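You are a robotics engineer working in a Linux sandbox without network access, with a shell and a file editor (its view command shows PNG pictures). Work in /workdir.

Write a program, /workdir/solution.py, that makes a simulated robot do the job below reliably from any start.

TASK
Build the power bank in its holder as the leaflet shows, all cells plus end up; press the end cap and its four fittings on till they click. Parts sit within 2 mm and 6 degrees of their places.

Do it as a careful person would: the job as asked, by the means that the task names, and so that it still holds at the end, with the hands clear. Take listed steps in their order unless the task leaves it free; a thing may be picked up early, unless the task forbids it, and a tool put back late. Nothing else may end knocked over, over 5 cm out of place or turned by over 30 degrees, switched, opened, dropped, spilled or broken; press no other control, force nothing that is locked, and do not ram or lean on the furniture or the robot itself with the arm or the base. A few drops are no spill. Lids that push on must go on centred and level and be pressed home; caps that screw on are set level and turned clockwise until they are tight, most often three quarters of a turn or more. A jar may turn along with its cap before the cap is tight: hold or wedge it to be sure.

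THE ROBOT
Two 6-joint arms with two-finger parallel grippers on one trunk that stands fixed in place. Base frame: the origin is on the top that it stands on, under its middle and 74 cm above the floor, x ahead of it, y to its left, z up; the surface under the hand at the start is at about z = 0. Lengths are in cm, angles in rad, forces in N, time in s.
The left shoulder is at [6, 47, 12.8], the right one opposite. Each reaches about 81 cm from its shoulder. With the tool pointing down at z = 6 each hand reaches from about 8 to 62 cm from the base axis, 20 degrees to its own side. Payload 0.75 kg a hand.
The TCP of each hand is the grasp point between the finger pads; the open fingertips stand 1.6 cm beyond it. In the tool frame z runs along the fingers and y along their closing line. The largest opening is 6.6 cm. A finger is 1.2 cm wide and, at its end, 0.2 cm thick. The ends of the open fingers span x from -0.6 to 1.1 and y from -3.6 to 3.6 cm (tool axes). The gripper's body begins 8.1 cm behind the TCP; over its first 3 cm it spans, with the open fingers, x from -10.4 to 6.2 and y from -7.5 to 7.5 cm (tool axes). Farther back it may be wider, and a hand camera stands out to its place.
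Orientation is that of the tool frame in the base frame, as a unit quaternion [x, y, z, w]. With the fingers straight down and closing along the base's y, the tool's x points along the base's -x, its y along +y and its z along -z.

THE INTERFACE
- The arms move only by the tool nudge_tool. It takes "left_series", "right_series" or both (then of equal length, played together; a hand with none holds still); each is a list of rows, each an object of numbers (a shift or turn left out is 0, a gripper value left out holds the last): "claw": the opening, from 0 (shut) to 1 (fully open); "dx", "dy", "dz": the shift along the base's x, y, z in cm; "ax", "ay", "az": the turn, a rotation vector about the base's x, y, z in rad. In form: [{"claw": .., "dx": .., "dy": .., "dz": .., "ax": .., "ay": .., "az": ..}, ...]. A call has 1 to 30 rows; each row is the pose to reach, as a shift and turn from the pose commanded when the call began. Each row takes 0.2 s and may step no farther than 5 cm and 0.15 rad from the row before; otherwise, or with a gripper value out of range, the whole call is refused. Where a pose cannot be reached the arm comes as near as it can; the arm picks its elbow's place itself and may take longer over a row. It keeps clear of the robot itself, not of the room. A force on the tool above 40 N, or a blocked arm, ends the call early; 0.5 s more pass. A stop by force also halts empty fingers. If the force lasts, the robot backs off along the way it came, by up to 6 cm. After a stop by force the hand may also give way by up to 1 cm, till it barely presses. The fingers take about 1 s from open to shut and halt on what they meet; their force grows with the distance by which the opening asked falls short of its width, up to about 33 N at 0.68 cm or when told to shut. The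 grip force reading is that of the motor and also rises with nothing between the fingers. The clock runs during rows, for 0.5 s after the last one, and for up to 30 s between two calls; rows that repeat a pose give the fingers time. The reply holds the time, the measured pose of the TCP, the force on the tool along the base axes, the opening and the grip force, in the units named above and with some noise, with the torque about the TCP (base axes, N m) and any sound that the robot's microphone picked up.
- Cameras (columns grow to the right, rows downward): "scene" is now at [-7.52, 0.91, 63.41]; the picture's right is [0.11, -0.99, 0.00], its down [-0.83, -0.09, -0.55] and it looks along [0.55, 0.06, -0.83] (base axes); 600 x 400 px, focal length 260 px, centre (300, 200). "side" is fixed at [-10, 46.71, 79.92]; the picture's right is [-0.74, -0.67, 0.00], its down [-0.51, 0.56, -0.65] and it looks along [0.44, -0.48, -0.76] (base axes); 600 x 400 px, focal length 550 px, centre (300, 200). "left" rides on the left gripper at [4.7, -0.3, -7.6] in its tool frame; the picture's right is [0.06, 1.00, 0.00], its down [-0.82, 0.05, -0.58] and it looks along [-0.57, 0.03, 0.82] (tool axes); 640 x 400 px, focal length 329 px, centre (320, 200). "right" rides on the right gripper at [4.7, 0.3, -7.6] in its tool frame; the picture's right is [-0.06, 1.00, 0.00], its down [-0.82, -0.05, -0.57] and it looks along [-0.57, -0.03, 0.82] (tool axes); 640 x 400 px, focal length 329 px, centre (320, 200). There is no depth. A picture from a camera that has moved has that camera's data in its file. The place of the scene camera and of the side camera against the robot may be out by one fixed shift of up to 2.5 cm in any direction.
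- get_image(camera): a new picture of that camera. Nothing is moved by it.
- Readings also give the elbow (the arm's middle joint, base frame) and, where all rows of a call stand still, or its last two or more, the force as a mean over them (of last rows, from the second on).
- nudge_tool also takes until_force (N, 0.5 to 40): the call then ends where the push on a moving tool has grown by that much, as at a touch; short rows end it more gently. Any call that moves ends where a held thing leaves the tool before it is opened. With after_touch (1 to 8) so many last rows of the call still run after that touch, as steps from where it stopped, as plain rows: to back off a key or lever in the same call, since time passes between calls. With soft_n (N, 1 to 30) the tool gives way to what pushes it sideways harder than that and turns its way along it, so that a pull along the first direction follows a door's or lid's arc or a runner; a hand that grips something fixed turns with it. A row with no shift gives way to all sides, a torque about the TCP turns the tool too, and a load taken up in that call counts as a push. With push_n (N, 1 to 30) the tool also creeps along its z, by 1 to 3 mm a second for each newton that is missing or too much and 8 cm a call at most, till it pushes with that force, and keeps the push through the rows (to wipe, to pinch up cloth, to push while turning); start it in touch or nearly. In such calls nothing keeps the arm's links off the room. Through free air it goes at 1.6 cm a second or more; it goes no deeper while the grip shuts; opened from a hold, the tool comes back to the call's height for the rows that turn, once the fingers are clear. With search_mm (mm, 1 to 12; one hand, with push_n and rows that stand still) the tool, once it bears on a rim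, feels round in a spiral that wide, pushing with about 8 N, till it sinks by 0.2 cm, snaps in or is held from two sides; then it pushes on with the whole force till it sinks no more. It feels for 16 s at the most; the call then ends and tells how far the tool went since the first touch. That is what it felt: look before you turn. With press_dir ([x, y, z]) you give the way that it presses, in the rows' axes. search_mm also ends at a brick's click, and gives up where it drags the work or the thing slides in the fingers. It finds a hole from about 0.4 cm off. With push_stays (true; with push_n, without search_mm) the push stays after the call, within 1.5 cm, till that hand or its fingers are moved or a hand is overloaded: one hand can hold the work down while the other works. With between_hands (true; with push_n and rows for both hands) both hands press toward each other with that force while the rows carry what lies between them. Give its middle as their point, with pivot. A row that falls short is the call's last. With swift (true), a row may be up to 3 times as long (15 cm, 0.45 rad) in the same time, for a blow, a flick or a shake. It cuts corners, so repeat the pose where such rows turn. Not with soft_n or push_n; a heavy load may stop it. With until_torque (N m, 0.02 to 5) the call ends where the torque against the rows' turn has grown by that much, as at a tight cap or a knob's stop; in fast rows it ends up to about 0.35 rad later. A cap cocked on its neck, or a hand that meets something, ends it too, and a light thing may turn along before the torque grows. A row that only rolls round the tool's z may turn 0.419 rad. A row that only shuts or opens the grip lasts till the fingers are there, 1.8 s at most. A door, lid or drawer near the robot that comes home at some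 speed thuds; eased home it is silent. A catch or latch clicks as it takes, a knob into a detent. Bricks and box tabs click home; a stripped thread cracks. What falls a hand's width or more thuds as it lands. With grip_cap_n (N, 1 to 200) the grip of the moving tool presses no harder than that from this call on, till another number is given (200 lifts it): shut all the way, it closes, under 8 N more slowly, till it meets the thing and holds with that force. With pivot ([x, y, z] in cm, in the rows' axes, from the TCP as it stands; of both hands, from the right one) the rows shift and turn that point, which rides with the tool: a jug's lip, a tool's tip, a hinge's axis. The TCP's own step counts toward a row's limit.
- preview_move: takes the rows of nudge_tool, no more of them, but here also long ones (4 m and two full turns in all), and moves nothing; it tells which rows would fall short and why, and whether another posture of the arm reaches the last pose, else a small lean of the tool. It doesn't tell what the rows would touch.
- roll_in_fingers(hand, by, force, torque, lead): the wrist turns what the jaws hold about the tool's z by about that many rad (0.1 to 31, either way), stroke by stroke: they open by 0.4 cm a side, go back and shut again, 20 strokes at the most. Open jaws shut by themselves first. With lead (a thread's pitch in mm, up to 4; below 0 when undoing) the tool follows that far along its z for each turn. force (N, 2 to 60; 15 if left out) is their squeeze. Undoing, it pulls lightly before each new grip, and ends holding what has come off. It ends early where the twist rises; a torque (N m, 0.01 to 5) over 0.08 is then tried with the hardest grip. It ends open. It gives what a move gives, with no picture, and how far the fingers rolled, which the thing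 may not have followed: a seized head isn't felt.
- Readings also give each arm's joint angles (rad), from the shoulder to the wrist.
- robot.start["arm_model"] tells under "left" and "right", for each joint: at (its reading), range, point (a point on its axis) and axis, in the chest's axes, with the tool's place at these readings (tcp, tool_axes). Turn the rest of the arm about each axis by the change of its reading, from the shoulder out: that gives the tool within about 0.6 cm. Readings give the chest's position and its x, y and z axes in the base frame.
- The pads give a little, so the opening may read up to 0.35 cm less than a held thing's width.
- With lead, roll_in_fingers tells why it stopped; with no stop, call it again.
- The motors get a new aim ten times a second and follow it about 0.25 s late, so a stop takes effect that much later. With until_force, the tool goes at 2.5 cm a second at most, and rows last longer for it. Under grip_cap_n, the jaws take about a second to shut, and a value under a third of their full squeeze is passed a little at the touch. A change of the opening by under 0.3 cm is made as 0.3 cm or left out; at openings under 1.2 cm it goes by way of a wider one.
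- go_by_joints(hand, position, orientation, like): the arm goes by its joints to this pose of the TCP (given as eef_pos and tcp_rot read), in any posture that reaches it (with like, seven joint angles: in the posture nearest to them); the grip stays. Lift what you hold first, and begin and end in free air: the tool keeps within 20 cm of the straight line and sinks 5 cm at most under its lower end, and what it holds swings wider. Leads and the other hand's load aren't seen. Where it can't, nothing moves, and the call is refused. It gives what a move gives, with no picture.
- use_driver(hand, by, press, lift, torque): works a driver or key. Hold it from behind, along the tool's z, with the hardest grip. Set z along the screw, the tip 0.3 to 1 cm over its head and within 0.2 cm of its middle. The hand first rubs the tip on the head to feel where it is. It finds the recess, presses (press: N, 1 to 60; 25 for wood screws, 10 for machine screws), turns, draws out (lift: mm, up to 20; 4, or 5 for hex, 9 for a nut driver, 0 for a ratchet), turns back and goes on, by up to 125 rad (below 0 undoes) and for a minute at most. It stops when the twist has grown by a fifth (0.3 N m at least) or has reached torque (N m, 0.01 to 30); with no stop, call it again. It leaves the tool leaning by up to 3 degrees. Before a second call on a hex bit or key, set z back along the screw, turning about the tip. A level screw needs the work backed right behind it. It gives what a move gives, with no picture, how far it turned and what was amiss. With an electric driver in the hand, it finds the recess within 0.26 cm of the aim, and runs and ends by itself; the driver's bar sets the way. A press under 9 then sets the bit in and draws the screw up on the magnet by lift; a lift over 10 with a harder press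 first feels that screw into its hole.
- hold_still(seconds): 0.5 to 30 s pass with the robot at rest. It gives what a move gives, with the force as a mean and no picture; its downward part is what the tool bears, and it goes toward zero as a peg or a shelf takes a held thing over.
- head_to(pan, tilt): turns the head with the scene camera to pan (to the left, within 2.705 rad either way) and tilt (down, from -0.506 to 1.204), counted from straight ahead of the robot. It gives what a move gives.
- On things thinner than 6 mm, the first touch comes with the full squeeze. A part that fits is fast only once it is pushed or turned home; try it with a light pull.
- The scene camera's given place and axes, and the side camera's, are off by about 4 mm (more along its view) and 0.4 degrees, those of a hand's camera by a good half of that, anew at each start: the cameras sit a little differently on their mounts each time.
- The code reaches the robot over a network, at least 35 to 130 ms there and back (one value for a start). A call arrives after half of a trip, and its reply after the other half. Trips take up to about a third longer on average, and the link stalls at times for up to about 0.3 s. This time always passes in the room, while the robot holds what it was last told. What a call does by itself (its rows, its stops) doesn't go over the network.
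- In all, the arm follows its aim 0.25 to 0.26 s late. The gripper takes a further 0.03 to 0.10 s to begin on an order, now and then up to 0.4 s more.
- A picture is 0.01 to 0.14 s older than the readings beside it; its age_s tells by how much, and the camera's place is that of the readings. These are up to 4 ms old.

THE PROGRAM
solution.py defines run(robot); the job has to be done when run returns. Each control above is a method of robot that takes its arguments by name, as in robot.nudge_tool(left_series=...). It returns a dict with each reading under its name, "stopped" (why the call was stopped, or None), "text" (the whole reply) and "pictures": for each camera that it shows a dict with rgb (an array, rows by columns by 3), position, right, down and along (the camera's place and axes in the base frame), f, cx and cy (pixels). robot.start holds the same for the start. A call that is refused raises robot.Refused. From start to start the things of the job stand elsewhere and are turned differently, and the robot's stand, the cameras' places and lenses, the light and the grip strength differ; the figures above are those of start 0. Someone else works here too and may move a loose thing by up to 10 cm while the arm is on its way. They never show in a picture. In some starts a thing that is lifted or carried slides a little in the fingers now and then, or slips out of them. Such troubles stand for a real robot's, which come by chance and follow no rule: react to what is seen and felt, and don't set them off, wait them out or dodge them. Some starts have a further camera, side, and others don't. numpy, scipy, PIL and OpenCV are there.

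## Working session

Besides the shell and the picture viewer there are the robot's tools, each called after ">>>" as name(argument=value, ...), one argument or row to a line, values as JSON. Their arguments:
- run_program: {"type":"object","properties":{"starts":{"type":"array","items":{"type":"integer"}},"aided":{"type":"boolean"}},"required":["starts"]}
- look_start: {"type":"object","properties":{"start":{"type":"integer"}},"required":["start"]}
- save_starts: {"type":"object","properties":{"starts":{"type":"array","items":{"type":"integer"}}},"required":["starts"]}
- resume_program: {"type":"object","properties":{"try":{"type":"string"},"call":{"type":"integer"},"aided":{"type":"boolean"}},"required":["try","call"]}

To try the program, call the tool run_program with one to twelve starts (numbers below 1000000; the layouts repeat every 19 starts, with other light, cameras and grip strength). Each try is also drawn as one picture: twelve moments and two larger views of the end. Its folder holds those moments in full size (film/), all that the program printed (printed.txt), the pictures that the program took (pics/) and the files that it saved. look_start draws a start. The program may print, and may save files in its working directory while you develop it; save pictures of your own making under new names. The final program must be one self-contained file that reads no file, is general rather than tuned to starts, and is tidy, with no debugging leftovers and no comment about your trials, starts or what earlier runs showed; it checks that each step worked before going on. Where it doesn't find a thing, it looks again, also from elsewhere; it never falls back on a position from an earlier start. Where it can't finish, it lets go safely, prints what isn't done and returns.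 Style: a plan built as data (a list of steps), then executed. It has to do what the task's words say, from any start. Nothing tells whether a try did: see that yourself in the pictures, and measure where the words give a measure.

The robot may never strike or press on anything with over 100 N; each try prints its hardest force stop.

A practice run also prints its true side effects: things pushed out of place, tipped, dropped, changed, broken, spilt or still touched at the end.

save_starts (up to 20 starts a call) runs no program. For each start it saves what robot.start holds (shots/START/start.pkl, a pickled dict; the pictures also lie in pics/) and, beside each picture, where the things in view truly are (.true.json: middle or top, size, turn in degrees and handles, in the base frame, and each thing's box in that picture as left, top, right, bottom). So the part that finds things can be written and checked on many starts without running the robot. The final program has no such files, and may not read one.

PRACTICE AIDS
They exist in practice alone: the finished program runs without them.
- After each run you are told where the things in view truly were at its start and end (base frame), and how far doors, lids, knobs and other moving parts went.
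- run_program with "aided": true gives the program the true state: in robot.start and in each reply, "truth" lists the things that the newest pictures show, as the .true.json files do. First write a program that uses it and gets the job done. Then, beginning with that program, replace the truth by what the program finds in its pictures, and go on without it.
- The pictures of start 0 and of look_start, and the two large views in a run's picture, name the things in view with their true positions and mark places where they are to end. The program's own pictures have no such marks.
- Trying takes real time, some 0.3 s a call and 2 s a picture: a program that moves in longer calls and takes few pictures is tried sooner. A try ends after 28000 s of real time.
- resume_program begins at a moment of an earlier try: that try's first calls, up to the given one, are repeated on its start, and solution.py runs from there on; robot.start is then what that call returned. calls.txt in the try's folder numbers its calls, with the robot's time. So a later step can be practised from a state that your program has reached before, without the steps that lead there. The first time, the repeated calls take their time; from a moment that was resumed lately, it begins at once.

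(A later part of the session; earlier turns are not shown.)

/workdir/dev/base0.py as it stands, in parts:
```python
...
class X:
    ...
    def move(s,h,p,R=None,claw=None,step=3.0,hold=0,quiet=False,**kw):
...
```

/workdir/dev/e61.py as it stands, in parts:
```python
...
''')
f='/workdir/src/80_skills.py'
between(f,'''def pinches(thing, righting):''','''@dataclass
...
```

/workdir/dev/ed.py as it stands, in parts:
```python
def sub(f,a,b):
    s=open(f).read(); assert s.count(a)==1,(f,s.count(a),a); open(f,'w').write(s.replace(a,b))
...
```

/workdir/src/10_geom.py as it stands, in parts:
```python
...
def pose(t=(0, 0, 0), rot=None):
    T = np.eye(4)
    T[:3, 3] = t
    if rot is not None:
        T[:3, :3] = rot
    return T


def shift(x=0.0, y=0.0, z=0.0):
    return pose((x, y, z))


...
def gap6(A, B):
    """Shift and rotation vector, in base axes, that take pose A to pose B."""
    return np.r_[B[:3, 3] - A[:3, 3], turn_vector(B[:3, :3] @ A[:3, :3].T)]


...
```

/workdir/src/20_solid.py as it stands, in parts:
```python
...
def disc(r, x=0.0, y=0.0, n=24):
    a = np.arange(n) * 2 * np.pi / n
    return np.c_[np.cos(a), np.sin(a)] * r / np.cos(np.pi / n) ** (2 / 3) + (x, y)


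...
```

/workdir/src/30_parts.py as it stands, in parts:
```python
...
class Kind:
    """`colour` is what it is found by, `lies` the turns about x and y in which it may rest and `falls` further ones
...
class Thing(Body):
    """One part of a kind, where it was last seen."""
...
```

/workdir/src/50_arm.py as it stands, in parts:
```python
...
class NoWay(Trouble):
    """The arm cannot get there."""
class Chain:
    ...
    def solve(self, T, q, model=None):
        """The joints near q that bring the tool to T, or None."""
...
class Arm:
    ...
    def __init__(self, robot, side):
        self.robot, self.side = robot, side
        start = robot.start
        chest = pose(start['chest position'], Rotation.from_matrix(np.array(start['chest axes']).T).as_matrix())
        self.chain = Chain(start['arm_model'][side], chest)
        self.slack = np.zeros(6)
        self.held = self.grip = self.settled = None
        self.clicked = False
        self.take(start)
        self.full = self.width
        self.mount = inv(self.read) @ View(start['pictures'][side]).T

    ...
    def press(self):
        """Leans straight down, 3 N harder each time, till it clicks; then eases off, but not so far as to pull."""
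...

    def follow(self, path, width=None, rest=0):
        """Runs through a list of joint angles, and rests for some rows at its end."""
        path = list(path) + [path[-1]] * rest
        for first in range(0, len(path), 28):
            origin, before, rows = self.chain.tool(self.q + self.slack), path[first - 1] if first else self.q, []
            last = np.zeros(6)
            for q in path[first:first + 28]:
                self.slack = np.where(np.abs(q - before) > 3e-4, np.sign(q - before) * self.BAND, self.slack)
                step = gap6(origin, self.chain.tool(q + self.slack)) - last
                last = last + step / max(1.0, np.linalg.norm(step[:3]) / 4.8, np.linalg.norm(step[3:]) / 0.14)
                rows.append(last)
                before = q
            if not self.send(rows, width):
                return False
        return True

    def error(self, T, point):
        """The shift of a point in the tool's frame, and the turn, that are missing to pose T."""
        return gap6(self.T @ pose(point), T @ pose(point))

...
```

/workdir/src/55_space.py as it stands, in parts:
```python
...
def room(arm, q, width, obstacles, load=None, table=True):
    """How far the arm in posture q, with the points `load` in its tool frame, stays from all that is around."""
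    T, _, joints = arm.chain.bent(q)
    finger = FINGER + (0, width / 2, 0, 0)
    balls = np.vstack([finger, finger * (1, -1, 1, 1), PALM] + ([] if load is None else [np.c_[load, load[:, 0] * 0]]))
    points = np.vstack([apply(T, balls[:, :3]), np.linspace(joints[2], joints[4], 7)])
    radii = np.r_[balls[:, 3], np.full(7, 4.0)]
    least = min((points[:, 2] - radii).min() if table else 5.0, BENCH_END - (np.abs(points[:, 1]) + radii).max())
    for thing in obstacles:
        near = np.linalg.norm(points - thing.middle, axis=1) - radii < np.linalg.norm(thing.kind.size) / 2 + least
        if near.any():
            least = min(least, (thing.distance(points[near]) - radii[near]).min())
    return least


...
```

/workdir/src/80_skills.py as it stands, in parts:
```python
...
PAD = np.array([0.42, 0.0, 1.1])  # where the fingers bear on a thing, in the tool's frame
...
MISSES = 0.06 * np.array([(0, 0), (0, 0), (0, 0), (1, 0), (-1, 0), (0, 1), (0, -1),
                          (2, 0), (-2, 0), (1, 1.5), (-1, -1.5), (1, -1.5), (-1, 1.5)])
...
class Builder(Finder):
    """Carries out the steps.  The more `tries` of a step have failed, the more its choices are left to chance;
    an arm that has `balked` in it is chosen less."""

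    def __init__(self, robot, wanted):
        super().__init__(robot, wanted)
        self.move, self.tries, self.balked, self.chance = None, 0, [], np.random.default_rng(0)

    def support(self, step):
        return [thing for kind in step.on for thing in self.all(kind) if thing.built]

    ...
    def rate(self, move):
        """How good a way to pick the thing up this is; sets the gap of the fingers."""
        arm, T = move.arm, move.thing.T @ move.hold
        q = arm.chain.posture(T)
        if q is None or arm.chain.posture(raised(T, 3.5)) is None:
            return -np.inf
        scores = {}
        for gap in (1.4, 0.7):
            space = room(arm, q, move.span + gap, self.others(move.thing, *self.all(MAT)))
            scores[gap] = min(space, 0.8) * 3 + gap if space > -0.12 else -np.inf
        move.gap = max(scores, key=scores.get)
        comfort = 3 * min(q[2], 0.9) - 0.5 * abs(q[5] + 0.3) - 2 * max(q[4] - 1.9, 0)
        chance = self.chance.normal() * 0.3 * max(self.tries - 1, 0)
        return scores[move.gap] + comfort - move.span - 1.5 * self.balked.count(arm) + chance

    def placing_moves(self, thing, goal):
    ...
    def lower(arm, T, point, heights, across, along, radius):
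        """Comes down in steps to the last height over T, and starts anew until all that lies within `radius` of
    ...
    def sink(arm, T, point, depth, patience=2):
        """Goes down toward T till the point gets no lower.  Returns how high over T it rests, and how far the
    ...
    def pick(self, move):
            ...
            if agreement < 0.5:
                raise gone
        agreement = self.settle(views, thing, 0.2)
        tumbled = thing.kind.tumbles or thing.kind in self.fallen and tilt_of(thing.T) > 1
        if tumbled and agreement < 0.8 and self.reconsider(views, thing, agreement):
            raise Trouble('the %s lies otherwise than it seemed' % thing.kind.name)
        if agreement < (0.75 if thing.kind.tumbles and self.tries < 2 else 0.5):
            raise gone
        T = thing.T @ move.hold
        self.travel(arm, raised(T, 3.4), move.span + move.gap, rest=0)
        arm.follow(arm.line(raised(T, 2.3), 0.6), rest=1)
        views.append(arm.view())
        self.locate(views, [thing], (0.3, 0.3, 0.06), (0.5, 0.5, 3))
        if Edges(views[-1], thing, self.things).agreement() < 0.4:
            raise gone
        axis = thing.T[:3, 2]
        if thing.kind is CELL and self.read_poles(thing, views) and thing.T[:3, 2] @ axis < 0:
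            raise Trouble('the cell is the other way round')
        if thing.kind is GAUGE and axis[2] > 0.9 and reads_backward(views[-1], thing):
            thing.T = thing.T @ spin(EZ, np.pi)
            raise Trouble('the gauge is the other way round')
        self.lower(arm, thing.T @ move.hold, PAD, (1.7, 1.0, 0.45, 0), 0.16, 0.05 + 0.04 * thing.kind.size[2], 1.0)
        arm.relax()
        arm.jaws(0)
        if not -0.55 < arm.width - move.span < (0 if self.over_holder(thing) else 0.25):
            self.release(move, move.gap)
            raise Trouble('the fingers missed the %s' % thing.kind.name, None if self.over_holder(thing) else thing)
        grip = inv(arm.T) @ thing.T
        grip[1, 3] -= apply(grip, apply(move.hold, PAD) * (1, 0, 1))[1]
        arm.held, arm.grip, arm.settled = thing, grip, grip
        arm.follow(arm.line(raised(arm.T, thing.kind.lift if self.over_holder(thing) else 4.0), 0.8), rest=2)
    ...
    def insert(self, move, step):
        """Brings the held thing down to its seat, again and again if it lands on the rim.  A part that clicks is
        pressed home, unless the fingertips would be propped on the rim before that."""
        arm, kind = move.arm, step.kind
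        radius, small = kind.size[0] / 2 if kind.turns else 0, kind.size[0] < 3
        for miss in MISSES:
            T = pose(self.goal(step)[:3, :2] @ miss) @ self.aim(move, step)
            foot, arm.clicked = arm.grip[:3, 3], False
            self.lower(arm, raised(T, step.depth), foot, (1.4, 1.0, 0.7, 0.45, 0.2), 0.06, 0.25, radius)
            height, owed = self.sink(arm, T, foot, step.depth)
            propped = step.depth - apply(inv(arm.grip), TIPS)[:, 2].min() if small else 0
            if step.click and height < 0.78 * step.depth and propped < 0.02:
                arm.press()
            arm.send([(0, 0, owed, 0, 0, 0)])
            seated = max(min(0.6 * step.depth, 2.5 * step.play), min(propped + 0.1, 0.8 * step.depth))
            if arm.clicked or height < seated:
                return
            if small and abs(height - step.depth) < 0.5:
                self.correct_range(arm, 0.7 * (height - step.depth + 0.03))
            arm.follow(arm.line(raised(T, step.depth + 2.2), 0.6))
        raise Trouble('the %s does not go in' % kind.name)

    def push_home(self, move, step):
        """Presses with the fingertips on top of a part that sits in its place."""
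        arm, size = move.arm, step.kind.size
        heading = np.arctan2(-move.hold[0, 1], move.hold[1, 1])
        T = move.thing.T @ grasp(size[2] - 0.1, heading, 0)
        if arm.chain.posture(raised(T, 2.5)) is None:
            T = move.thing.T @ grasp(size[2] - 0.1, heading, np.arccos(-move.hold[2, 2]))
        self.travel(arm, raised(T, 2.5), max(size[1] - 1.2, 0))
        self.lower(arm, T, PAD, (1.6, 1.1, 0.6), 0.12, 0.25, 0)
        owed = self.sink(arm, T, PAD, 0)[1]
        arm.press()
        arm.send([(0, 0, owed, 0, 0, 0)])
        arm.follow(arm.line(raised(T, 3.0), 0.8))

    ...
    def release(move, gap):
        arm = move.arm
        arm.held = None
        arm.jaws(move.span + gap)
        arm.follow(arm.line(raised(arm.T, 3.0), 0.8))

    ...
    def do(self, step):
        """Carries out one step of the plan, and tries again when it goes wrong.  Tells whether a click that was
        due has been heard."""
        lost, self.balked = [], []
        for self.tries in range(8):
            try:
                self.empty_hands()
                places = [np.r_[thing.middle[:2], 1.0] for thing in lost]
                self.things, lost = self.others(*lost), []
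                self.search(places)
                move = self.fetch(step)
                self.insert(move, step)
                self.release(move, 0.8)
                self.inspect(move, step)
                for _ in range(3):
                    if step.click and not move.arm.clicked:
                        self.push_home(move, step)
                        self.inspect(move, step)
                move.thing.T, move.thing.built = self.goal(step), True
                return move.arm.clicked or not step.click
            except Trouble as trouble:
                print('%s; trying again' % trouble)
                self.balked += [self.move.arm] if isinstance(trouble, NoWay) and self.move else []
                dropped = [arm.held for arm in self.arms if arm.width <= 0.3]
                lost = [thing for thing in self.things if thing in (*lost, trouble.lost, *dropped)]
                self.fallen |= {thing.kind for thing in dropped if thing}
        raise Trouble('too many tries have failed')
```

```bash
cd /workdir && cat src/30_parts.py
```

```text
# ---------------------------------------------------------------- the parts (x is the long axis, z = 0 the foot)

CORNERS = ((1, 1), (1, -1), (-1, 1), (-1, -1))
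BORES = (np.arange(6) - 2.5) * 2.058
PORTS, WINDOW, BUTTON, LENS = (-4.41, -2.0), 0.8, 3.3, 5.0


def decal(outline, z, colour, edges='t'):
    return Slab(outline, z - 0.01, z + 0.002, colour, edges=edges)


def corner_pieces(x, y, inner, thick, length, *rest, **more):
    """An L-shaped piece in each corner of the rectangle (+-x, +-y)."""
    ell = np.array([(x, inner), (x, y), (x - length, y), (x - length, y - thick[1]),
                    (x - thick[0], y - thick[1]), (x - thick[0], inner)])
    return [Slab((ell * (sx, sy))[::sx * sy], *rest, **more) for sx, sy in CORNERS]


def knob(colour, stem):
    return [Slab(disc(0.59), 0.51, 1.04, colour, rounded=True), Slab(disc(stem, n=12), 0, 0.51, colour, rounded=True)]


@dataclass(eq=False)
class Kind:
    """`colour` is what it is found by, `lies` the turns about x and y in which it may rest and `falls` further ones
    after a fall, `turns` in how many turns about z it looks the same (0: in all), `tip` how low the fingertips grip
    it and `leans` how the hand may lean."""
    name: str
    size: tuple
    slabs: list
    colour: str = 'plain'
    lies: tuple = ((0, 0),)
    falls: tuple = ()
    turns: int = 2
    tip: float = 0.0
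    leans: tuple = (0, 6, 12, -6)

    @cached_property
    def pieces(self):
        """The outer corners of each slab."""
        return [np.vstack([np.c_[s.a, np.full(len(s.a), z)][~s.in_hole] for z in (s.z0, s.z1)]) for s in self.slabs]

    @cached_property
    def corners(self):
        return np.vstack(self.pieces)

    @property
    def tumbles(self):
        return len(self.lies) > 2

    @property
    def lift(self):
        """How far above its place it is clear of the other parts."""
        return max(self.size[2] + 1.5, 4.0)

    def rests(self, fallen=False):
        return [self.resting(spin(EX, x * DEG) @ spin(EY, y * DEG)) for x, y in self.lies + self.falls * fallen]

    def resting(self, rot):
        """Its pose when it lies on the ground turned like this, with its middle over the origin."""
        return pose((*-apply(rot, (0, 0, self.size[2] / 2))[:2], -apply(rot, self.corners)[:, 2].min())) @ rot


UPSIDE_DOWN, ON_A_SIDE, ON_AN_END = ((180, 0),), ((90, 0), (-90, 0)), ((0, 90), (0, -90))
TUMBLES = (0, 0), (65, 0), (-65, 0), *ON_A_SIDE, *UPSIDE_DOWN
MAT = Kind('mat', (68, 28, 0.3), [Slab(rect(68, 28, r=1.0), 0, 0.3, 'teal', edges='tb')], 'teal')
LEAFLET = Kind('leaflet', (42, 1, 29.7), [
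    Slab(rect(42, 0.05), 0, 29.7, 'white', edges='bv', rounded=True)], lies=((-27, 0),))
WALL = Kind('wall', (200, 20, 100), [])
RACK = Kind('rack', (12.4, 9.2, 1.5), [
    Slab(rect(12.4, 9.2), 0, 1.5, 'white', [disc(1.0, *at) for at in product((-4.2, 0, 4.2), (-2.7, 2.7))],
         edges='tbv')])
HOLDER = Kind('holder', (17, 8, 0.8), [
    Slab(rect(17, 8, r=0.57), 0, 0.77, 'steel'),
    *corner_pieces(7.408, 2.293, 0.17, (0.72, 0.72), 2.119, 0.77, 2.0, 'brass')])
BASE = Kind('base', (14.8, 3.6, 2.39), [
    Slab(rect(13.1, 2.9, r=0.45), 0, 1.2, 'base', edges=''),
    Slab(rect(12.638, 2.417, r=0.3), 1.2, 2.39, 'base', [disc(0.939, x) for x in BORES], wall='bore', edges='h')])
CELL = Kind('cell', (1.82, 1.82, 6.5), [
    Slab(disc(0.91), 0.06, 6.44, 'purple', rounded=True), Slab(disc(0.665), 6.44, 6.5, 'white', edges='t'),
    Slab(disc(0.665), 0, 0.06, 'tin', edges='')],
    'purple', ((0, 0), (90, 0)), turns=0, tip=4.7, leans=(10, 18, 26, 0, -8))
SPACER = Kind('spacer', (12.63, 2.44, 1.36), [
    Slab(rect(12.63, 2.44, r=0.25), 0, 0.72, 'orange', [rect(12.0, 1.9)], edges='bv'),
    Slab(rect(12.63, 2.44, r=0.25), 0.72, 0.82, 'orange', [disc(0.41, x) for x in BORES], edges='thf'),
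    *corner_pieces(6.228, 1.181, 0.4, (0.3, 0.15), 0.9, 0.82, 1.36, 'orange', edges='t'),
    *[Slab(rect(1.5, 0.35, 5.1 * sx, 0.85 * sy), 0.82, 1.1, 'orange', edges='') for sx, sy in CORNERS]],
    'orange', falls=UPSIDE_DOWN, tip=0.2, leans=(6, 12, 0, 18, -6))
STRIP = Kind('contact strip', (11.22, 1.11, 0.28), [
    Slab(rect(11.22, 1.11), 0, 0.23, 'brown'), Slab(rect(11.0, 0.8), 0.23, 0.29, 'tin', edges=''),
    *[decal(disc(0.19, x, n=12), 0.29, 'gold') for x in BORES]],
    'brown', falls=UPSIDE_DOWN, turns=1, tip=-0.06)
BOARD = Kind('board', (11.83, 2.02, 0.8), [
    Slab(rect(11.83, 2.02, r=0.12), 0, 0.16, 'green', edges='tb'),
    *[Slab(rect(1.45, 0.725, x), 0.16, 0.805, 'tin', side='green', edges='t') for x in (-4.425, -2.013)],
    Slab(rect(2.257, 1.464, WINDOW), 0.16, 0.395, 'black', [rect(2.1, 1.3, WINDOW)]),
    Slab(rect(0.615, 0.615, 3.313), 0.16, 0.495, 'tin', side='green', edges='t'),
    Slab(disc(0.205, 5.05, n=12), 0.16, 0.745, 'white')], 'green', falls=UPSIDE_DOWN, turns=1, tip=-0.15)
GAUGE = Kind('gauge', (2.02, 1.22, 0.6), [
    Slab(rect(2.02, 1.22), 0, 0.6, 'white'), decal(rect(1.805, 0.995), 0.6, 'base')],
    falls=ON_A_SIDE + ON_AN_END + UPSIDE_DOWN, turns=1, tip=0.36)
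SLEEVE = Kind('sleeve', (13.16, 2.89, 7.1), [
    Slab(rect(13.16, 2.89, r=0.47), 0, 7.1, 'blue', [rect(12.815, 2.545, r=0.3)], wall='navy', edges='tbvh')],
    'blue', tip=5.0, leans=(10, 18, 26, 0))
CAP = Kind('end cap', (13.16, 2.93, 1.0), [
    Slab(rect(13.16, 2.93, r=0.52), 0.155, 1.0, 'white', edges='tbv'),
    Slab(rect(12.6, 2.4), 0, 0.155, 'grey', edges=''),
    *[decal(rect(1.27, 0.565, x), 1.0, 'base') for x in PORTS], decal(rect(2.18, 1.275, 0.81), 1.0, 'black'),
    decal(disc(0.347, BUTTON, n=16), 1.0, 'base'), decal(disc(0.395, LENS, n=16), 1.0, 'base')],
    falls=UPSIDE_DOWN, turns=1, tip=0.3, leans=(6, 12, 0, 18))
RED = Kind('red button', (1.2, 1.2, 1.15), knob('red', 0.3), 'red', TUMBLES, turns=0, tip=0.69)
YELLOW = Kind('yellow lens', (1.2, 1.2, 1.15), knob('yellow', 0.35), 'yellow', TUMBLES, turns=0, tip=0.69)
COVER = Kind('port cover', (1.68, 0.99, 1.05), [
    Slab(rect(1.68, 0.98, r=0.12), 0.56, 1.01, 'black', rounded=True),
    Slab(rect(1.18, 0.5), 0, 0.56, 'black', rounded=True)],
    'dark', (*TUMBLES, (0, 66), (0, -66), *ON_AN_END), tip=0.69)


class Thing(Body):
    """One part of a kind, where it was last seen."""

    def __init__(self, kind, T):
        super().__init__(kind.slabs, T)
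        self.kind, self.built = kind, False

    @property
    def middle(self):
        return apply(self.T, (0, 0, self.kind.size[2] / 2))

    def outline(self):
        """Points all over its box."""
        x, y, z = (np.linspace(-s / 2, s / 2, int(s / 1.5) + 2) for s in self.kind.size)
        grid = np.stack(np.meshgrid(x, y, z + self.kind.size[2] / 2), -1).reshape(-1, 3)
        return grid if self.kind.turns else grid * (0.8, 0.8, 1)

    def levelled(self):
        """Its pose at rest over the origin, on that face or flank which is now nearest to lying down."""
        rot = self.T[:3, :3]
        up = EZ - rot[:, 2] * rot[2, 2]
        if self.kind.turns or abs(rot[2, 2]) > 0.7:
            axis = np.abs(rot[2]).argmax()
            up = rot[:, axis] * np.sign(rot[2, axis])
        return self.kind.resting(spin(unit(np.cross(up, EZ)), np.arccos(min(unit(up)[2], 1))) @ pose(rot=rot))

    def inset(self, other):
        """How far the middle of the other thing lies inside its footprint."""
        return (np.array(self.kind.size) / 2 - np.abs(apply(inv(self.T), other.middle)))[:2].min()

    def distance(self, points):
        """How far the points lie outside its box or cylinder; less than none inside."""
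        half = np.array(self.kind.size) / 2
        p = np.abs(apply(inv(self.T), points) - (0, 0, half[2]))
        if self.kind.turns:
            out = p - half
        else:
            out = np.c_[np.hypot(p[:, 0], p[:, 1]) - half[0], p[:, 2] - half[2]]
        return np.linalg.norm(np.maximum(out, 0), axis=1) + np.minimum(out.max(1), 0)
```

```bash
cd /workdir && sed -n '/STEP 12/,/STEP 13/p' runs/052_start164/log.txt | grep -v "creep\|stops so far" | cut -c1-190; cat dev/x_r.py dev/x_abort.py dev/x_last.py; cat dev/build.sh; cat dev/ed.py; ls dev
```

```text
STEP 12 red button 773 time 1294 cpu 108
 PICK 773 red button right [10.14 -1.06  0.58] tilt 0 gap 1.4 tool z [ 0.  0. -1.]
  locate 775 red button agree 0.90 moved [-0.3  0.4 -0.3] mm [-0. -0. -0.] deg at [10.11 -1.02 -0.02] tilt 0.0
  locate 775 red button agree 0.90 moved [-0.4  0.3 -0.2] mm [ 0. -0. -0.] deg at [10.1  -1.03 -0.02] tilt 0.0
  locate 777 red button agree 0.79 moved [ 0.5 -0.1 -0.1] mm [-0.  0. -0.] deg at [10.16 -1.03 -0.04] tilt 0.0
  locate 777 red button agree 0.92 moved [ 0.1  0.1 -0.3] mm [-1.   1.2  0. ] deg at [10.16 -1.01 -0.07] tilt 1.6
  locate 777 red button agree 0.79 moved [-0.1 -0.  -0. ] mm [-0. -0. -0.] deg at [10.13 -1.06 -0.  ] tilt 0.0
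  locate 780 red button agree 0.91 moved [-0.4 -0.3 -0.1] mm [ 0. -0. -0.] deg at [10.13 -1.05 -0.08] tilt 1.6
  jaws [-0.5  0.7  0.9] mm [ 0.2  0.  -0.1] deg w 1.1
  grip 788 True agree 0.71 moved [0.5 0.  1.5] mm [-0.  -0.5  0. ] deg w 1.1
  tips in part [0.91 0.9 ]
  grip 790 True agree 0.64 moved [-0.6 -0.1  0.7] mm [ 0.   0.9 -0. ] deg w 1.1
  locate 790 end cap agree 0.85 moved [-0.5  0.3  0. ] mm [-0. -0. -0.] deg at [30.69 -0.96  9.47] tilt 0.1
  grip 792 True agree 0.71 moved [-0.6 -0.   0.4] mm [0. 1. 0.] deg w 1.1
  locate 792 end cap agree 0.90 moved [ 0.  -0.4  0.1] mm [-0. -0. -0.] deg at [30.69 -1.    9.48] tilt 0.1
  grip 795 True agree 0.71 moved [ 0.4 -0.  -1.3] mm [ 0.  -0.7  0. ] deg w 1.1
  locate 795 end cap agree 0.93 moved [-0.   0.1  0. ] mm [-0.  -0.   0.1] deg at [30.69 -0.99  9.48] tilt 0.1
  SINK 804 from [ 0.1 -0.4  6.5] mm [-0.6  0.2  0.4] deg rests 0.25 owed 0.37 now [0.4 0.4 2.5] mm [-0.  -0.2  0.5] deg
  PRESS 6 steps, clicked False [-2.3 -0.7 -1.4] mm [0.1 0.1 0. ] deg
  jaws [ 0.  -0.1  0.1] mm [-0. -0. -0.] deg w 2.05
  locate 816 red button agree 0.91 moved [-0.  -0.2  0. ] mm [-0.  0. -0.] deg at [30.78 -4.31  9.96] tilt 0.1
  locate 818 red button agree 0.91 moved [-0.   0.1  0. ] mm [-0. -0. -0.] deg at [30.78 -4.3   9.96] tilt 0.1
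  locate 818 red button agree 0.74 moved [-1.1  0.6  0.2] mm [0.5 0.3 0. ] deg at [30.66 -4.24  9.98] tilt 0.5
  locate 818 end cap agree 0.99 moved [-0. -0. -0.] mm [-0. -0.  0.] deg at [30.68 -1.    9.49] tilt 0.1
RESULT red button True [-0.   1.3  0.2] mm [ 0.5 -0.3 -0. ] deg
 PUSHHOME 818
  SINK 824 from [-0.2  0.3  6.6] mm [0.4 0.1 0.3] deg rests 0.64 owed 0.38 now [0.6 0.6 6.4] mm [ 0.7 -0.1  0.2] deg
   call 830 {} {'stopped': 'stopped in row 1 (right hand): the force on the tool passed its limit at 40 N (the readings are from after the stop); the commanded pose is now the measured one',
  PRESS 5 steps, clicked False [-1.1 -0.2 -0.1] mm [ 0.  -0.   0.1] deg
  locate 834 red button agree 0.90 moved [ 0.2  0.1 -0. ] mm [-0. -0. -0.] deg at [30.8  -4.29  9.96] tilt 0.1
  locate 836 red button agree 0.90 moved [0.1 0.2 0. ] mm [-0. -0. -0.] deg at [30.81 -4.27  9.96] tilt 0.1
  locate 836 red button agree 0.82 moved [-1.5  0.3  0.7] mm [ 0.7 -0.2  0. ] deg at [30.66 -4.24 10.03] tilt 0.7
  locate 836 end cap agree 0.98 moved [ 0. -0. -0.] mm [-0.  -0.  -0.1] deg at [30.72 -0.97  9.49] tilt 0.1
RESULT red button True [-0.4  1.5  0.7] mm [ 0.2 -0.7  0.1] deg
 PUSHHOME 836
  SINK 842 from [-0.3 -0.   6.5] mm [0.1 0.1 0.1] deg rests 0.60 owed 0.35 now [0.6 0.4 6. ] mm [ 0.4 -0.2  0.1] deg
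  PRESS 4 steps, clicked False [-0.6 -0.2 -0.1] mm [-0.  -0.3  0.3] deg
  locate 851 red button agree 0.90 moved [ 0.1  0.1 -0. ] mm [-0.  0. -0.] deg at [30.82 -4.26  9.96] tilt 0.1
  locate 853 red button agree 0.90 moved [ 0.   0.1 -0. ] mm [-0. -0. -0.] deg at [30.82 -4.25  9.96] tilt 0.1
  locate 853 red button agree 0.80 moved [-1.8  0.2  0.9] mm [0.7 0.2 0. ] deg at [30.64 -4.23 10.05] tilt 0.6
  locate 853 end cap agree 0.98 moved [-0. -0. -0.] mm [-0.  -0.   0.1] deg at [30.73 -0.95  9.49] tilt 0.1
  locate 855 red button agree 0.89 moved [ 0.  -0.   0.2] mm [ 0. -0.  0.] deg at [30.83 -4.25  9.98] tilt 0.1
  locate 855 red button agree 0.82 moved [-1.8  0.2  1.3] mm [0.8 0.2 0. ] deg at [30.65 -4.23 10.11] tilt 0.7
  locate 855 end cap agree 0.97 moved [ 0. -0. -0.] mm [-0.  -0.  -0.1] deg at [30.74 -0.95  9.51] tilt 0.1
RESULT red button True [-0.7  1.7  1.3] mm [ 0.5 -0.6  0.1] deg
 PUSHHOME 855
  SINK 861 from [0.3 0.3 6.5] mm [0.1 0.1 0.1] deg rests 0.60 owed 0.35 now [0.7 0.4 6. ] mm [ 0.3 -0.1  0.1] deg
  PRESS 5 steps, clicked False [-1.  -0.3 -0.2] mm [ 0.4 -0.1 -0.1] deg
  locate 871 red button agree 0.97 moved [-0.3 -0.1  0. ] mm [-0.  0. -0.] deg at [30.8  -4.26  9.99] tilt 0.1
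  locate 873 red button agree 0.95 moved [ 0.1  0.1 -0.1] mm [-0.  0. -0.] deg at [30.81 -4.25  9.98] tilt 0.1
  locate 873 red button agree 1.00 moved [ 0.3  0.6 -0. ] mm [ 0.3 -0.2  0. ] deg at [30.84 -4.19  9.97] tilt 0.4
  locate 873 end cap agree 0.99 moved [ 0.  -0.  -0.1] mm [-0.  -0.  -0.1] deg at [30.72 -0.95  9.5 ] tilt 0.1
RESULT red button True [0.8 0.  0. ] mm [ 0.  -0.4  0.1] deg
SAVED s12.pkl call 873
PRINT 873 The red button sits in its place, but it has not been heard to click.
STEP 13 yellow lens 873 time 1479 cpu 115
def run(robot):
    b,s=restore(robot)
    try:
        for step in PLAN[s.get('step',-1)+1:LAST]: b.do(step)
        print('done')
    except Exception as e:
        log(traceback.format_exc()); print('failed',e)
LAST=None
@wrap_method(Finder,'overview')
def _(old,self):
    raise RuntimeError('search went to the overview')
LAST=12
#!/bin/sh
# usage: build.sh [extra files appended after src/*.py; a .pkl is embedded as STATE]  -> solution.py
cd /workdir
python3 - "$@" <<'P'
import glob,sys,base64
fs=sorted(glob.glob('src/*.py'))+sys.argv[1:]
def text(f): return 'STATE=%r'%base64.b64encode(open(f,'rb').read()) if f.endswith('.pkl') else open(f).read().strip('\n')
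open('solution.py','w').write('\n\n\n'.join(map(text,fs))+'\n')
compile(open('solution.py').read(),'solution.py','exec')
P
def sub(f,a,b):
    s=open(f).read(); assert s.count(a)==1,(f,s.count(a),a); open(f,'w').write(s.replace(a,b))
def tail(f,a,b):
    s=open(f).read(); assert s.count(a)==1,(f,s.count(a),a); open(f,'w').write(s[:s.index(a)]+b)
def between(f,a,z,b):
    s=open(f).read(); assert s.count(a)==1,(f,s.count(a),a); i=s.index(a); j=s.index(z,i+len(a)); open(f,'w').write(s[:i]+b+s[j:])
an1.py
an10.py
an11.py
an12.py
an13.py
an14.py
an15.py
an16.py
an17.py
an18.py
an19.py
an2.py
an20.py
an21.py
an22.py
an23.py
an26.py
an27.py
an28.py
an29.py
an3.py
an30.py
an31.py
an32.py
an33.py
an34.py
an35.py
an36.py
an37.py
an38.py
an39.py
an4.py
an40.py
an41.py
an42.py
an43.py
an44.py
an45.py
an46.py
an47.py
an48.py
an49.py
an5.py
an50.py
an51.py
an52.py
an53.py
an54.py
an55.py
an56.py
an57.py
an6.py
an60.py
an61.py
an62.py
an63.py
an64.py
an65.py
an66.py
an67.py
an68.py
an69.py
an7.py
an8.py
an9.py
base0.py
build.sh
bundle.py
cal1.py
cal2.py
cal3.py
cal4.py
cal5.py
dims.py
dry.py
dry2.py
dry3.py
e60.py
e61.py
ed.py
fake.py
fing.py
fing2.py
hooks.py
kin0.py
off.py
ov.py
parts_D.py
plot.py
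poses0.pkl
raw.py
rect.py
sets.pkl
sheet.py
show.py
slides.py
tops.py
vis.py
x_abort.py
x_col2.py
x_collect.py
x_fail.py
x_fallen.py
x_fg.py
x_flip.py
x_last.py
x_lib.py
x_low.py
x_r.py
x_servo.py
x_servo2.py
x_t1.py
```

```bash
cd /workdir && sed -n '/SAVED f481/,$p' runs/052_start162/log.txt | grep -v "stops so far" | cut -c1-190 | head -70
```

```text
SAVED f481.pkl call 481
  locate 483 cell agree 0.69 moved [ 0.3  0.  -0.3] mm [0.1 0.2 0. ] deg at [ 9.38 24.96  0.88] tilt 89.8
  POLES [483] tilt 90 [[None], [1.01]]
 PICK 483 cell left [ 6.68 26.77  0.89] tilt 90 gap 1.4 tool z [ 0.59 -0.39 -0.71]
  locate 485 cell agree 0.63 moved [-0.3 -0.1 -0.5] mm [ 0.   0.  -0.2] deg at [ 9.36 24.95  0.83] tilt 89.8
  locate 485 cell agree 0.63 moved [-0.3 -0.1 -0.5] mm [ 0.   0.  -0.2] deg at [ 9.36 24.95  0.83] tilt 89.8
  locate 487 cell agree 0.69 moved [-0.4  0.6 -1.6] mm [0.2 0.3 0.1] deg at [ 9.31 25.01  0.67] tilt 89.4
  locate 487 cell agree 0.94 moved [ 0.3 -1.   3.5] mm [-1.4 -2.  -0.4] deg at [ 9.34 24.91  1.02] tilt 91.9
  locate 487 cell agree 0.66 moved [ 0.3  0.3 -0.5] mm [0.  0.  0.2] deg at [ 9.37 24.94  0.86] tilt 90.0
  locate 490 cell agree 0.80 moved [-1.4  0.3 -1.1] mm [0.1 0.2 0.6] deg at [ 9.2  24.94  0.92] tilt 91.6
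  POLES [485, 487, 490] tilt 92 [[None, None, None], [None, None, None]]
   creep 491 T z 2.92 err [10.8  7.5  6.4] mm [8.7 1.  4. ] deg F [-1.1, -2.0, 5.7]
   creep 492 T z 2.22 err [10.9  7.6 13.3] mm [8.7 1.  3.9] deg F [-0.9, -1.0, 5.8]
   creep 493 T z 1.67 err [11.1  7.6 18.6] mm [8.8 0.9 3.9] deg F [0.4, 1.1, 6.1]
   creep 494   z 1.22 err [11.1  7.6 23.1] mm [8.8 0.9 3.9] deg F [-0.7, 1.4, 5.3]
   creep 497 T z 2.92 err [11.2  7.7  5.9] mm [8.9 0.9 3.8] deg F [0.6, 0.7, 5.3]
   creep 498 T z 2.22 err [11.3  7.8 12.9] mm [8.9 0.9 3.8] deg F [-0.2, 1.8, 4.1]
   creep 499 T z 1.67 err [11.5  7.5 18.6] mm [8.9 0.9 3.8] deg F [0.4, 1.4, 4.1]
   creep 500   z 1.22 err [11.5  7.5 23.1] mm [8.9 0.9 3.8] deg F [0.9, 0.8, 3.3]
   creep 503 T z 2.92 err [11.6  7.6  6. ] mm [8.9 0.8 3.7] deg F [0.1, 0.6, 3.9]
   creep 504 T z 2.22 err [11.6  7.6 12.9] mm [8.8 0.8 3.8] deg F [0.9, 1.7, 3.1]
   creep 505 T z 1.67 err [11.7  7.6 18.4] mm [8.8 0.8 3.8] deg F [0.9, 0.9, 4.1]
   creep 506   z 1.22 err [11.7  7.6 22.9] mm [8.8 0.8 3.8] deg F [0.7, 0.3, 4.3]
   creep 509 T z 2.92 err [11.7  7.7  5.8] mm [8.8 0.8 3.8] deg F [1.2, 1.7, 2.6]
   creep 510 T z 2.22 err [11.7  7.7 12.8] mm [8.8 0.8 3.8] deg F [0.7, 1.2, 3.3]
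   creep 511 T z 1.67 err [11.7  7.7 18.2] mm [8.9 0.8 3.7] deg F [0.2, 0.9, 1.8]
   creep 512   z 1.22 err [11.7  7.7 22.7] mm [8.9 0.8 3.7] deg F [0.6, 1.4, 3.6]
   creep 515 T z 2.92 err [11.8  7.7  5.7] mm [8.9 0.8 3.7] deg F [1.6, 1.7, 2.9]
   creep 516 T z 2.22 err [11.8  7.7 12.7] mm [9.  0.7 3.7] deg F [0.3, 0.5, 2.9]
   creep 517 T z 1.67 err [11.8  7.7 18.1] mm [9.  0.7 3.7] deg F [0.9, 0.9, 2.1]
   creep 518   z 1.22 err [11.8  7.7 22.6] mm [9.  0.7 3.7] deg F [0.4, 1.7, 2.5]
  jaws [ 0.3  0.3 -0.1] mm [-0.  -0.   0.1] deg w 0.0
  jaws [ 0.3  0.3 -0.2] mm [ 0.1 -0.   0.1] deg w 3.19
PRINT 522 the fingers missed the cell; trying again
EXAMINE [ 6.5  26.74  1.  ] left [526, 528]
  FOUND cell [ 6.64 26.74  0.94] z 0.92 tilt 90 yaw -124 ['0.89', '0.80']
SEARCHED time 852 cpu 78
SAVED f528.pkl call 528
  locate 530 cell agree 0.68 moved [ 0.3  0.4 -0.3] mm [0.  0.  0.2] deg at [ 9.37 24.96  0.89] tilt 89.6
  POLES [530] tilt 90 [[None], [1.03]]
 PICK 530 cell left [ 6.67 26.77  0.92] tilt 90 gap 1.4 tool z [ 0.59 -0.39 -0.71]
  locate 532 cell agree 0.61 moved [-0.3 -0.1 -0.5] mm [ 0.   0.  -0.3] deg at [ 9.34 24.95  0.85] tilt 89.6
  locate 532 cell agree 0.61 moved [-0.3 -0.1 -0.5] mm [ 0.   0.  -0.3] deg at [ 9.34 24.95  0.85] tilt 89.6
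  locate 534 cell agree 0.68 moved [-0.   0.5 -1.3] mm [0.1 0.2 0.3] deg at [ 9.34 25.    0.72] tilt 89.3
  locate 534 cell agree 0.92 moved [-0.1 -0.8  2.2] mm [-1.  -1.4 -0.5] deg at [ 9.33 24.92  0.93] tilt 91.0
  locate 534 cell agree 0.66 moved [ 0.2  0.6 -0.7] mm [0.  0.  0.4] deg at [ 9.36 24.96  0.84] tilt 90.0
  locate 537 cell agree 0.80 moved [-1.2  0.6 -0.4] mm [-0.  -0.1  0.6] deg at [ 9.21 24.98  0.9 ] tilt 91.1
  POLES [532, 534, 537] tilt 91 [[None, None, None], [None, None, None]]
   creep 538 T z 2.95 err [9.  4.3 6.8] mm [8.2 1.1 3.5] deg F [-2.5, -2.6, 5.5]
   creep 539 T z 2.25 err [ 9.3  4.3 13.7] mm [8.2 1.1 3.5] deg F [-4.4, -0.3, 2.7]
   creep 540 T z 1.70 err [ 9.5  4.5 19.2] mm [8.2 1.1 3.5] deg F [-2.5, 0.6, 4.1]
   creep 541   z 1.25 err [ 9.6  4.6 23.6] mm [8.2 1.1 3.5] deg F [-1.9, 0.1, 3.9]
   creep 544 T z 2.95 err [9.9 4.8 6.4] mm [8.2 0.9 3.6] deg F [-2.1, -0.3, 3.2]
   creep 545 T z 2.25 err [10.   4.9 13.3] mm [8.2 0.9 3.6] deg F [-1.6, -0.6, 2.4]
   creep 546 T z 1.70 err [10.1  5.  18.7] mm [8.2 0.9 3.6] deg F [-1.3, 0.7, 3.2]
   creep 547   z 1.25 err [10.2  5.1 23.1] mm [8.2 0.9 3.6] deg F [-1.1, -0.4, 2.5]
   creep 550 T z 2.95 err [10.3  5.2  6. ] mm [8.2 0.9 3.6] deg F [-1.4, -0.4, 1.5]
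   creep 551 T z 2.25 err [10.4  5.3 12.9] mm [8.2 0.9 3.6] deg F [-0.9, 0.3, 2.7]
   creep 552 T z 1.70 err [10.4  5.3 18.4] mm [8.2 0.9 3.6] deg F [0.3, -0.6, 1.6]
   creep 553   z 1.25 err [10.5  5.3 22.9] mm [8.2 0.9 3.6] deg F [-0.7, 0.8, 1.5]
   creep 556 T z 2.95 err [10.6  5.4  5.8] mm [8.3 0.9 3.7] deg F [-0.8, 1.5, 0.8]
   creep 557 T z 2.25 err [10.6  5.4 12.8] mm [8.3 0.9 3.7] deg F [-0.6, 1.0, -0.2]
   creep 558 T z 1.70 err [10.6  5.5 18.2] mm [8.3 0.9 3.7] deg F [0.5, 0.1, 1.1]
   creep 559   z 1.25 err [10.6  5.5 22.7] mm [8.3 0.9 3.7] deg F [-0.6, 0.7, 1.9]
   creep 562 T z 2.95 err [9.9 4.9 5.8] mm [8.2 0.9 3.4] deg F [-0.5, -3.2, 1.7]
   creep 563 T z 2.25 err [10.   5.1 12.7] mm [8.2 0.9 3.4] deg F [-2.1, -2.7, 2.6]
   creep 564 T z 1.70 err [10.1  5.2 18.2] mm [8.2 0.9 3.4] deg F [-0.9, -2.5, 2.8]
   creep 565   z 1.25 err [10.2  5.2 22.7] mm [8.2 0.8 3.5] deg F [-1.6, -1.1, 2.3]
  jaws [ 0.4  0.3 -0.1] mm [-0.  -0.2 -0. ] deg w 0.0
  jaws [ 0.3  0.2 -0. ] mm [-0.  0.  0.] deg w 3.19
```

```bash
cd /workdir && cat > /tmp/e.py <<'E'
import sys; sys.path.insert(0,'dev')
from ed import *
S='src/80_skills.py'
sub(S,'''    an arm that has `balked` in it is chosen less."""''','''    an arm that has `balked` in it is chosen less, above all for a like pose."""''')
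sub(S,'''        return scores[move.gap] + comfort - move.span - 1.5 * self.balked.count(arm) + chance
''','''        apart = [np.linalg.norm(gap6(T, tried) / np.repeat([5, 0.5], 3)) for who, tried in self.balked if who is arm]
        return scores[move.gap] + comfort - move.span - sum(1.5 + 4 * (gap < 1) for gap in apart) + chance
''')
sub(S,'''                self.balked += [self.move.arm] if isinstance(trouble, NoWay) and self.move else []
''','''                if isinstance(trouble, NoWay) and self.move:
                    self.balked.append((self.move.arm, self.move.thing.T @ self.move.hold))
''')
sub(S,'''        self.lower(arm, thing.T @ move.hold, PAD, (1.7, 1.0, 0.45, 0), 0.16, 0.05 + 0.04 * thing.kind.size[2], 1.0)
''','''        T = thing.T @ move.hold
        self.lower(arm, T, PAD, (1.7, 1.0, 0.45, 0), 0.16, 0.05 + 0.04 * thing.kind.size[2], 1.0)
        if np.linalg.norm(arm.error(T, PAD)[:3]) > 1:
            self.release(move, move.gap)
            raise NoWay('the %s hand does not get down to the %s' % (arm.side, thing.kind.name))
''')
sub(S,'''        for miss in MISSES:
''','''        for attempt, miss in enumerate(MISSES):
''')
sub(S,'''            if arm.clicked or height < seated:
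''','''            if arm.clicked or height < seated + 0.01 * attempt:
''')
sub(S,'''        """Presses with the fingertips on top of a part that sits in its place."""
''','''        """Presses with the fingertips on top of a part that sits in its place.  One that stands proud, as it
        does when it is wedged askew, is first rubbed till it drops in."""
''')
sub(S,'''        owed = self.sink(arm, T, PAD, 0)[1]
        arm.press()
''','''        height, owed = self.sink(arm, T, PAD, 0)
        if height > 0.42 and size[0] < 3:
            arm.rub(0.25)
            owed = self.sink(arm, T, PAD, 0)[1]
        arm.press()
''')
sub(S,'''                for _ in range(3):
                    if step.click''','''                for _ in range(6):
                    if step.click''')
A='src/50_arm.py'
sub(A,'''    def follow(self, path, width=None, rest=0):
''','''    def rub(self, radius):
        """Goes twice round a small level circle, and leans on as it did before."""
        T, q, ring = self.T, self.q, disc(radius, n=8)
        self.follow([self.chain.solve(shift(*point) @ T, q) for point in (*ring, *ring)] + [q], rest=1)

    def follow(self, path, width=None, rest=0):
''')
sub(A,'''        self.slack = np.zeros(6)
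        self.held = self.grip''','''        self.foot = Thing(Kind('foot of the arm', (20, 20, 16), [], turns=0), shift(*self.chain.shoulder[:2]))
        self.slack = np.zeros(6)
        self.held = self.grip''')
sub('src/55_space.py','''    for thing in obstacles:
''','''    for thing in (*obstacles, arm.foot):
''')
E
python /tmp/e.py && grep -n "def shift\|def disc" -A4 src/10_geom.py src/20_solid.py && cat dev/dry.py && cat dev/off.py | head -40
```

```text
src/10_geom.py:46:def shift(x=0.0, y=0.0, z=0.0):
src/10_geom.py-47-    return pose((x, y, z))
src/10_geom.py-48-
src/10_geom.py-49-
src/10_geom.py-50-def turn(vector):
--
src/20_solid.py:17:def disc(r, x=0.0, y=0.0, n=24):
src/20_solid.py-18-    a = np.arange(n) * 2 * np.pi / n
src/20_solid.py-19-    return np.c_[np.cos(a), np.sin(a)] * r / np.cos(np.pi / n) ** (2 / 3) + (x, y)
src/20_solid.py-20-
src/20_solid.py-21-
"""kinematic dry run: dry.py first last [perturb]"""
exec(open('/workdir/dev/fake.py').read())
import json,time,traceback
NAMES={'purple cell':CELL,'orange cell spacer':SPACER,'contact strip':STRIP,'green charge board':BOARD,'charge gauge':GAUGE,'blue aluminium sleeve':SLEEVE,'white end cap':CAP,'rubber port cover':COVER,'red power button':RED,'yellow torch lens':YELLOW}
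def truth(L):
    out={}
    for f in glob.glob('/workdir/shots/%d/pics/*.true.json'%L):
        for t in json.load(open(f))['things']: out[(t['name'],tuple(t['centre']))]=t
    return list(out.values())
class V: 
    def __init__(s,T): s.T=T; s.pos=T[:3,3]
EV=[]; FALL=sys.argv[-1]=='F'
def follow(self,path,width=None,rest=0):
    self.q=path[-1]; self.width=self.width if width is None else width
    if self.held: self.held.T=self.T@self.grip
    return True
Arm.follow=follow; Arm.view=lambda self: V(self.T@self.mount)
def jaws(self,w): self.width=w
Arm.jaws=jaws
def goto(arm,T,what):
    arm.follow(arm.line(T,0.6))
    if np.linalg.norm(gap6(arm.T,T)[:3])>0.05: EV.append('short:'+what)
class Dry(Builder):
    def locate(s,*a,**k): return 1.
    def settle(s,*a,**k): return 1.
    def track(s,views,view,*a): views.append(view)
    def watch_grip(s,arm): return arm.view()
    def read_poles(s,cell,views):
        return any(unit(v.pos-apply(cell.T,(0,0,e*6.5)))@(cell.T[:3,2]*(2*e-1))>.4 for v in views for e in (0,1))
    def search(s,place=None):
        while s.gone:
            t=s.gone.pop(); s.things.append(t)
    def pick(s,move):
        s.move,arm,thing=move,move.arm,move.thing; T=thing.T@move.hold
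        for at in LOOKS: s.look_at(arm,upright(T),apply(T,PAD),at)
        s.travel(arm,raised(T,3.4),move.span+move.gap); goto(arm,T,'pick'); arm.width=move.span-.15
        arm.held=thing; arm.grip=inv(arm.T)@thing.T; arm.follow(arm.line(raised(arm.T,4),.8))
    def set_down(s,move,goal):
        EV.append('%s(%.0f,%.0f t%.0f)>%s(%.0f,%.0f t%.0f)'%(move.thing.kind.name[:4],*s.was[:2,3],tilt_of(s.was)/DEG,move.arm.side[0],*goal[:2,3],tilt_of(move.turn)/DEG))
        s.travel(move.arm,raised(move.tool_for(goal),2.5)); goto(move.arm,move.tool_for(goal),'set'); s.release(move,1.6)
        if move.thing.middle[2]>4.5:
            move.thing.T=goal; s.gone.append(move.thing); raise Trouble('toppled',move.thing)
    def rearrange(s,thing,goal): s.was=thing.T; return super().rearrange(thing,goal)
    def insert(s,move,step): goto(move.arm,s.aim(move,step),'insert'); move.arm.clicked=True
    def inspect(s,move,step):
        T=s.goal(step)@move.turn@move.hold
        for at in LOOKS: s.look_at(move.arm,T,apply(T,PAD),at)
def clear(b,t,gap=.5):
    pts=apply(t.T,t.outline())
    return all(o.distance(pts).min()>gap for o in b.things if o is not t and o.kind is not MAT) and in_work_area(pts).all()
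def scene(seed,perturb):
    rng=np.random.default_rng(seed); tr=truth(seed%19); b=Dry(Fake(),Counter(x.kind for x in PLAN)); b.gone=[]
    for a in b.arms: a.chain.errors[:6]=rng.normal(size=6)*1.2*DEG; a.q=a.chain.posture(b.home(a))
    h=np.array([t for t in tr if 'board' in t['name']][0]['centre'])-(9.5,9,0); H=flat(h[0],h[1],.3,-np.pi/2)
    for k,T in ((MAT,flat(h[0]+5.4,h[1]-.3,0,-np.pi/2)),(HOLDER,H),(BASE,raised(H,.8)),(RACK,flat(h[0]-1,h[1]+17.5,.3,-np.pi/2))): b.things.append(Thing(k,T))
    b.one(BASE).built=True
    b.things.append(Thing(LEAFLET,flat(h[0]+29.5,h[1]-4,.3,-np.pi/2)@LEAFLET.rests()[0]))
    b.things.append(Thing(WALL,b.one(MAT).T@shift(y=48)))
    def put(k,c,yaw,rest,z=None):
        if z is None: z=.3*(abs(c[0]-b.one(MAT).pos[0])<14 and abs(c[1]-b.one(MAT).pos[1])<34)
        return flat(c[0],c[1],z,yaw)@rest
    for t in tr:
        k=NAMES.get(t['name'])
        if not k: continue
        if k is CELL and t['tilt']>45: T=put(k,t['centre'],t['yaw']*DEG+np.pi*rng.integers(2),k.rests()[1])
        else: T=put(k,t['centre'],t['yaw']*DEG,k.rests()[0],t['centre'][2]-k.size[2]/2)
        b.things.append(Thing(k,T))
    for k in b.missing():
        while len(b.all(k))<b.wanted[k]:
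            t=Thing(k,put(k,(rng.uniform(2,28),rng.uniform(-26,20)),rng.uniform(-3,3),k.rests()[0]))
            if clear(b,t): b.things.append(t)
    for t in b.things[8:]:
        if rng.random()<(perturb if not (FALL and t.kind.falls) else .6):
            T=t.T
            for _ in range(100):
                a=rng.uniform(0,7); c=t.middle[:2]*0+apply(T,(0,0,t.kind.size[2]/2))[:2]+rng.uniform(3,10)*np.array([np.cos(a),np.sin(a)])
                t.T=put(t.kind,c,yaw_of(T)+rng.normal()*(.3 if t.kind.turns==1 else 3),t.kind.rests(FALL)[rng.integers(len(t.kind.rests(FALL)))])
                if clear(b,t): break
                t.T=T
    return b
def drop(b,step,rng):
    ts=[t for t in b.all(step.kind) if not t.built]; t=ts[rng.integers(len(ts))]; T=t.T; H=b.one(HOLDER); a=t.middle[:2]; rs=t.kind.rests(True)
    for _ in range(300):
        c=a+(H.pos[:2]-a)*rng.uniform(0,1)+rng.normal(size=2)*2
        on=abs(c[0]-b.one(MAT).pos[0])<14 and abs(c[1]-b.one(MAT).pos[1])<34
        t.T=flat(*c,.3*on,yaw_of(T)+rng.normal()*(.3 if t.kind.size[0]>10 else 3))@rs[rng.integers(len(rs))]
        if clear(b,t,.05): return
    t.T=T
def print(*a): EV.append(' '.join(a).replace('; trying again',''))
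if __name__=='__main__':
    for seed in range(int(sys.argv[1]),int(sys.argv[2])):
        b=scene(seed,float(sys.argv[3])); EV.clear(); t0=time.time(); res='ok'
        for i,step in enumerate(PLAN):
            if sys.argv[-1]=='D': drop(b,step,np.random.default_rng(seed*100+i))
            try: b.do(step)
            except Trouble as e:
                res='FAIL %d %s '%(i,e)+str([(t.middle.round(1),round(tilt_of(t.T)/DEG),t.T[:2,2].round(1)) for t in b.all(step.kind) if not t.built])
                if sys.argv[-1]!='D': break
                t=min([t for t in b.all(step.kind) if not t.built],key=lambda t:b.one(HOLDER).distance(t.middle[None])[0]); pts=apply(t.T,t.outline())
                sys.stdout.write('DROPFAIL %d %s %s rel %s tilt %.0f near %s | %s\n'%(seed,step.kind.name,EV[-1][:40],(t.middle-b.one(HOLDER).pos).round(1),tilt_of(t.T)/DEG,{o.kind.name:round(float(o.distance(pts).min()),1) for o in b.others(t,*b.all(MAT)) if o.distance(pts).min()<2},EV[-9:-8])); res='had'
                for a in b.arms: a.held=None
                t.T=b.goal(step); t.built=True
        sys.stdout.write('%d L%d %.0fs %s | %s\n'%(seed,seed%19,time.time()-t0,res,'; '.join('%s%s'%(e,' x%d'%n if n>1 else '') for e,n in Counter(EV).items()))); sys.stdout.flush()
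"""offline helpers: exec the src files, load stored views"""
import glob,pickle,sys
sys.path.insert(0,'/workdir/dev')
for _f in sorted(glob.glob('/workdir/src/*.py')): exec(compile(open(_f).read(),_f,'exec'))
from sheet import sheet,crop
np.set_printoptions(precision=2,suppress=True,linewidth=200)
def kinds(): return {k.name:k for k in globals().values() if isinstance(k,Kind)}
def lv(run,n):
    d=pickle.load(open(sorted(glob.glob('/workdir/runs/%s*/v%04d.pkl'%(run,n)),key=len)[0],'rb'))
    rgb=cv2.imdecode(d['png'],1); v=View(dict(rgb=rgb,f=d['f'],cx=rgb.shape[1]/2,cy=rgb.shape[0]/2,right=EX,down=EY,along=EZ,position=(0,0,0)),d['T'])
    if d['side']!='scene': v.hand=Fingers(v,d['mount'],d['width'])
    K=kinds(); th=[]
    for name,size,T,built in d['things']:
        t=Thing(K.get(name) or Kind(name,size,[]),T); t.built=built; th.append(t)
    v.things=th; v.held=None if d['held'] is None else th[d['held']]; v.tool=d['tool']; v.n=n; v.d=d
    return v
def numbers(run): return sorted(int(f[-8:-4]) for f in glob.glob('/workdir/runs/%s*/v*.pkl'%run))
def v6(g): return '%s mm %s deg'%(np.round(g[:3]*10,1),np.round(g[3:]/DEG,1))
def overlay(view,edges,z=2,rot=True,g=.7):
    im=(np.clip(view.rgb[:,:,::-1],0,1)**g*255).astype(np.uint8); im=cv2.resize(im,None,fx=z,fy=z,interpolation=cv2.INTER_CUBIC)
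    for e in edges:
        if not len(e): continue
        e.measure(2.0); uv=e.project()[0]; err=e.misfit()[0]
        for p,r,s in zip(uv,err,e.sure):
            q=(p+.5)*z-.5
            cv2.circle(im,(int(q[0]*16),int(q[1]*16)),16,(0,255,0) if s>0 and abs(r)<.6 else (0,255,255) if s>0 and abs(r)<1.2 else (0,0,255),-1,cv2.LINE_AA,4)
    return cv2.rotate(im,cv2.ROTATE_180) if rot else im
def around(view,im,point,w,h,z=2,rot=True):
    u,v=(view.project(point)+.5)*z
    if rot: u,v=im.shape[1]-u,im.shape[0]-v
    return cv2.getRectSubPix(im,(w,h),(float(u),float(v)))
```

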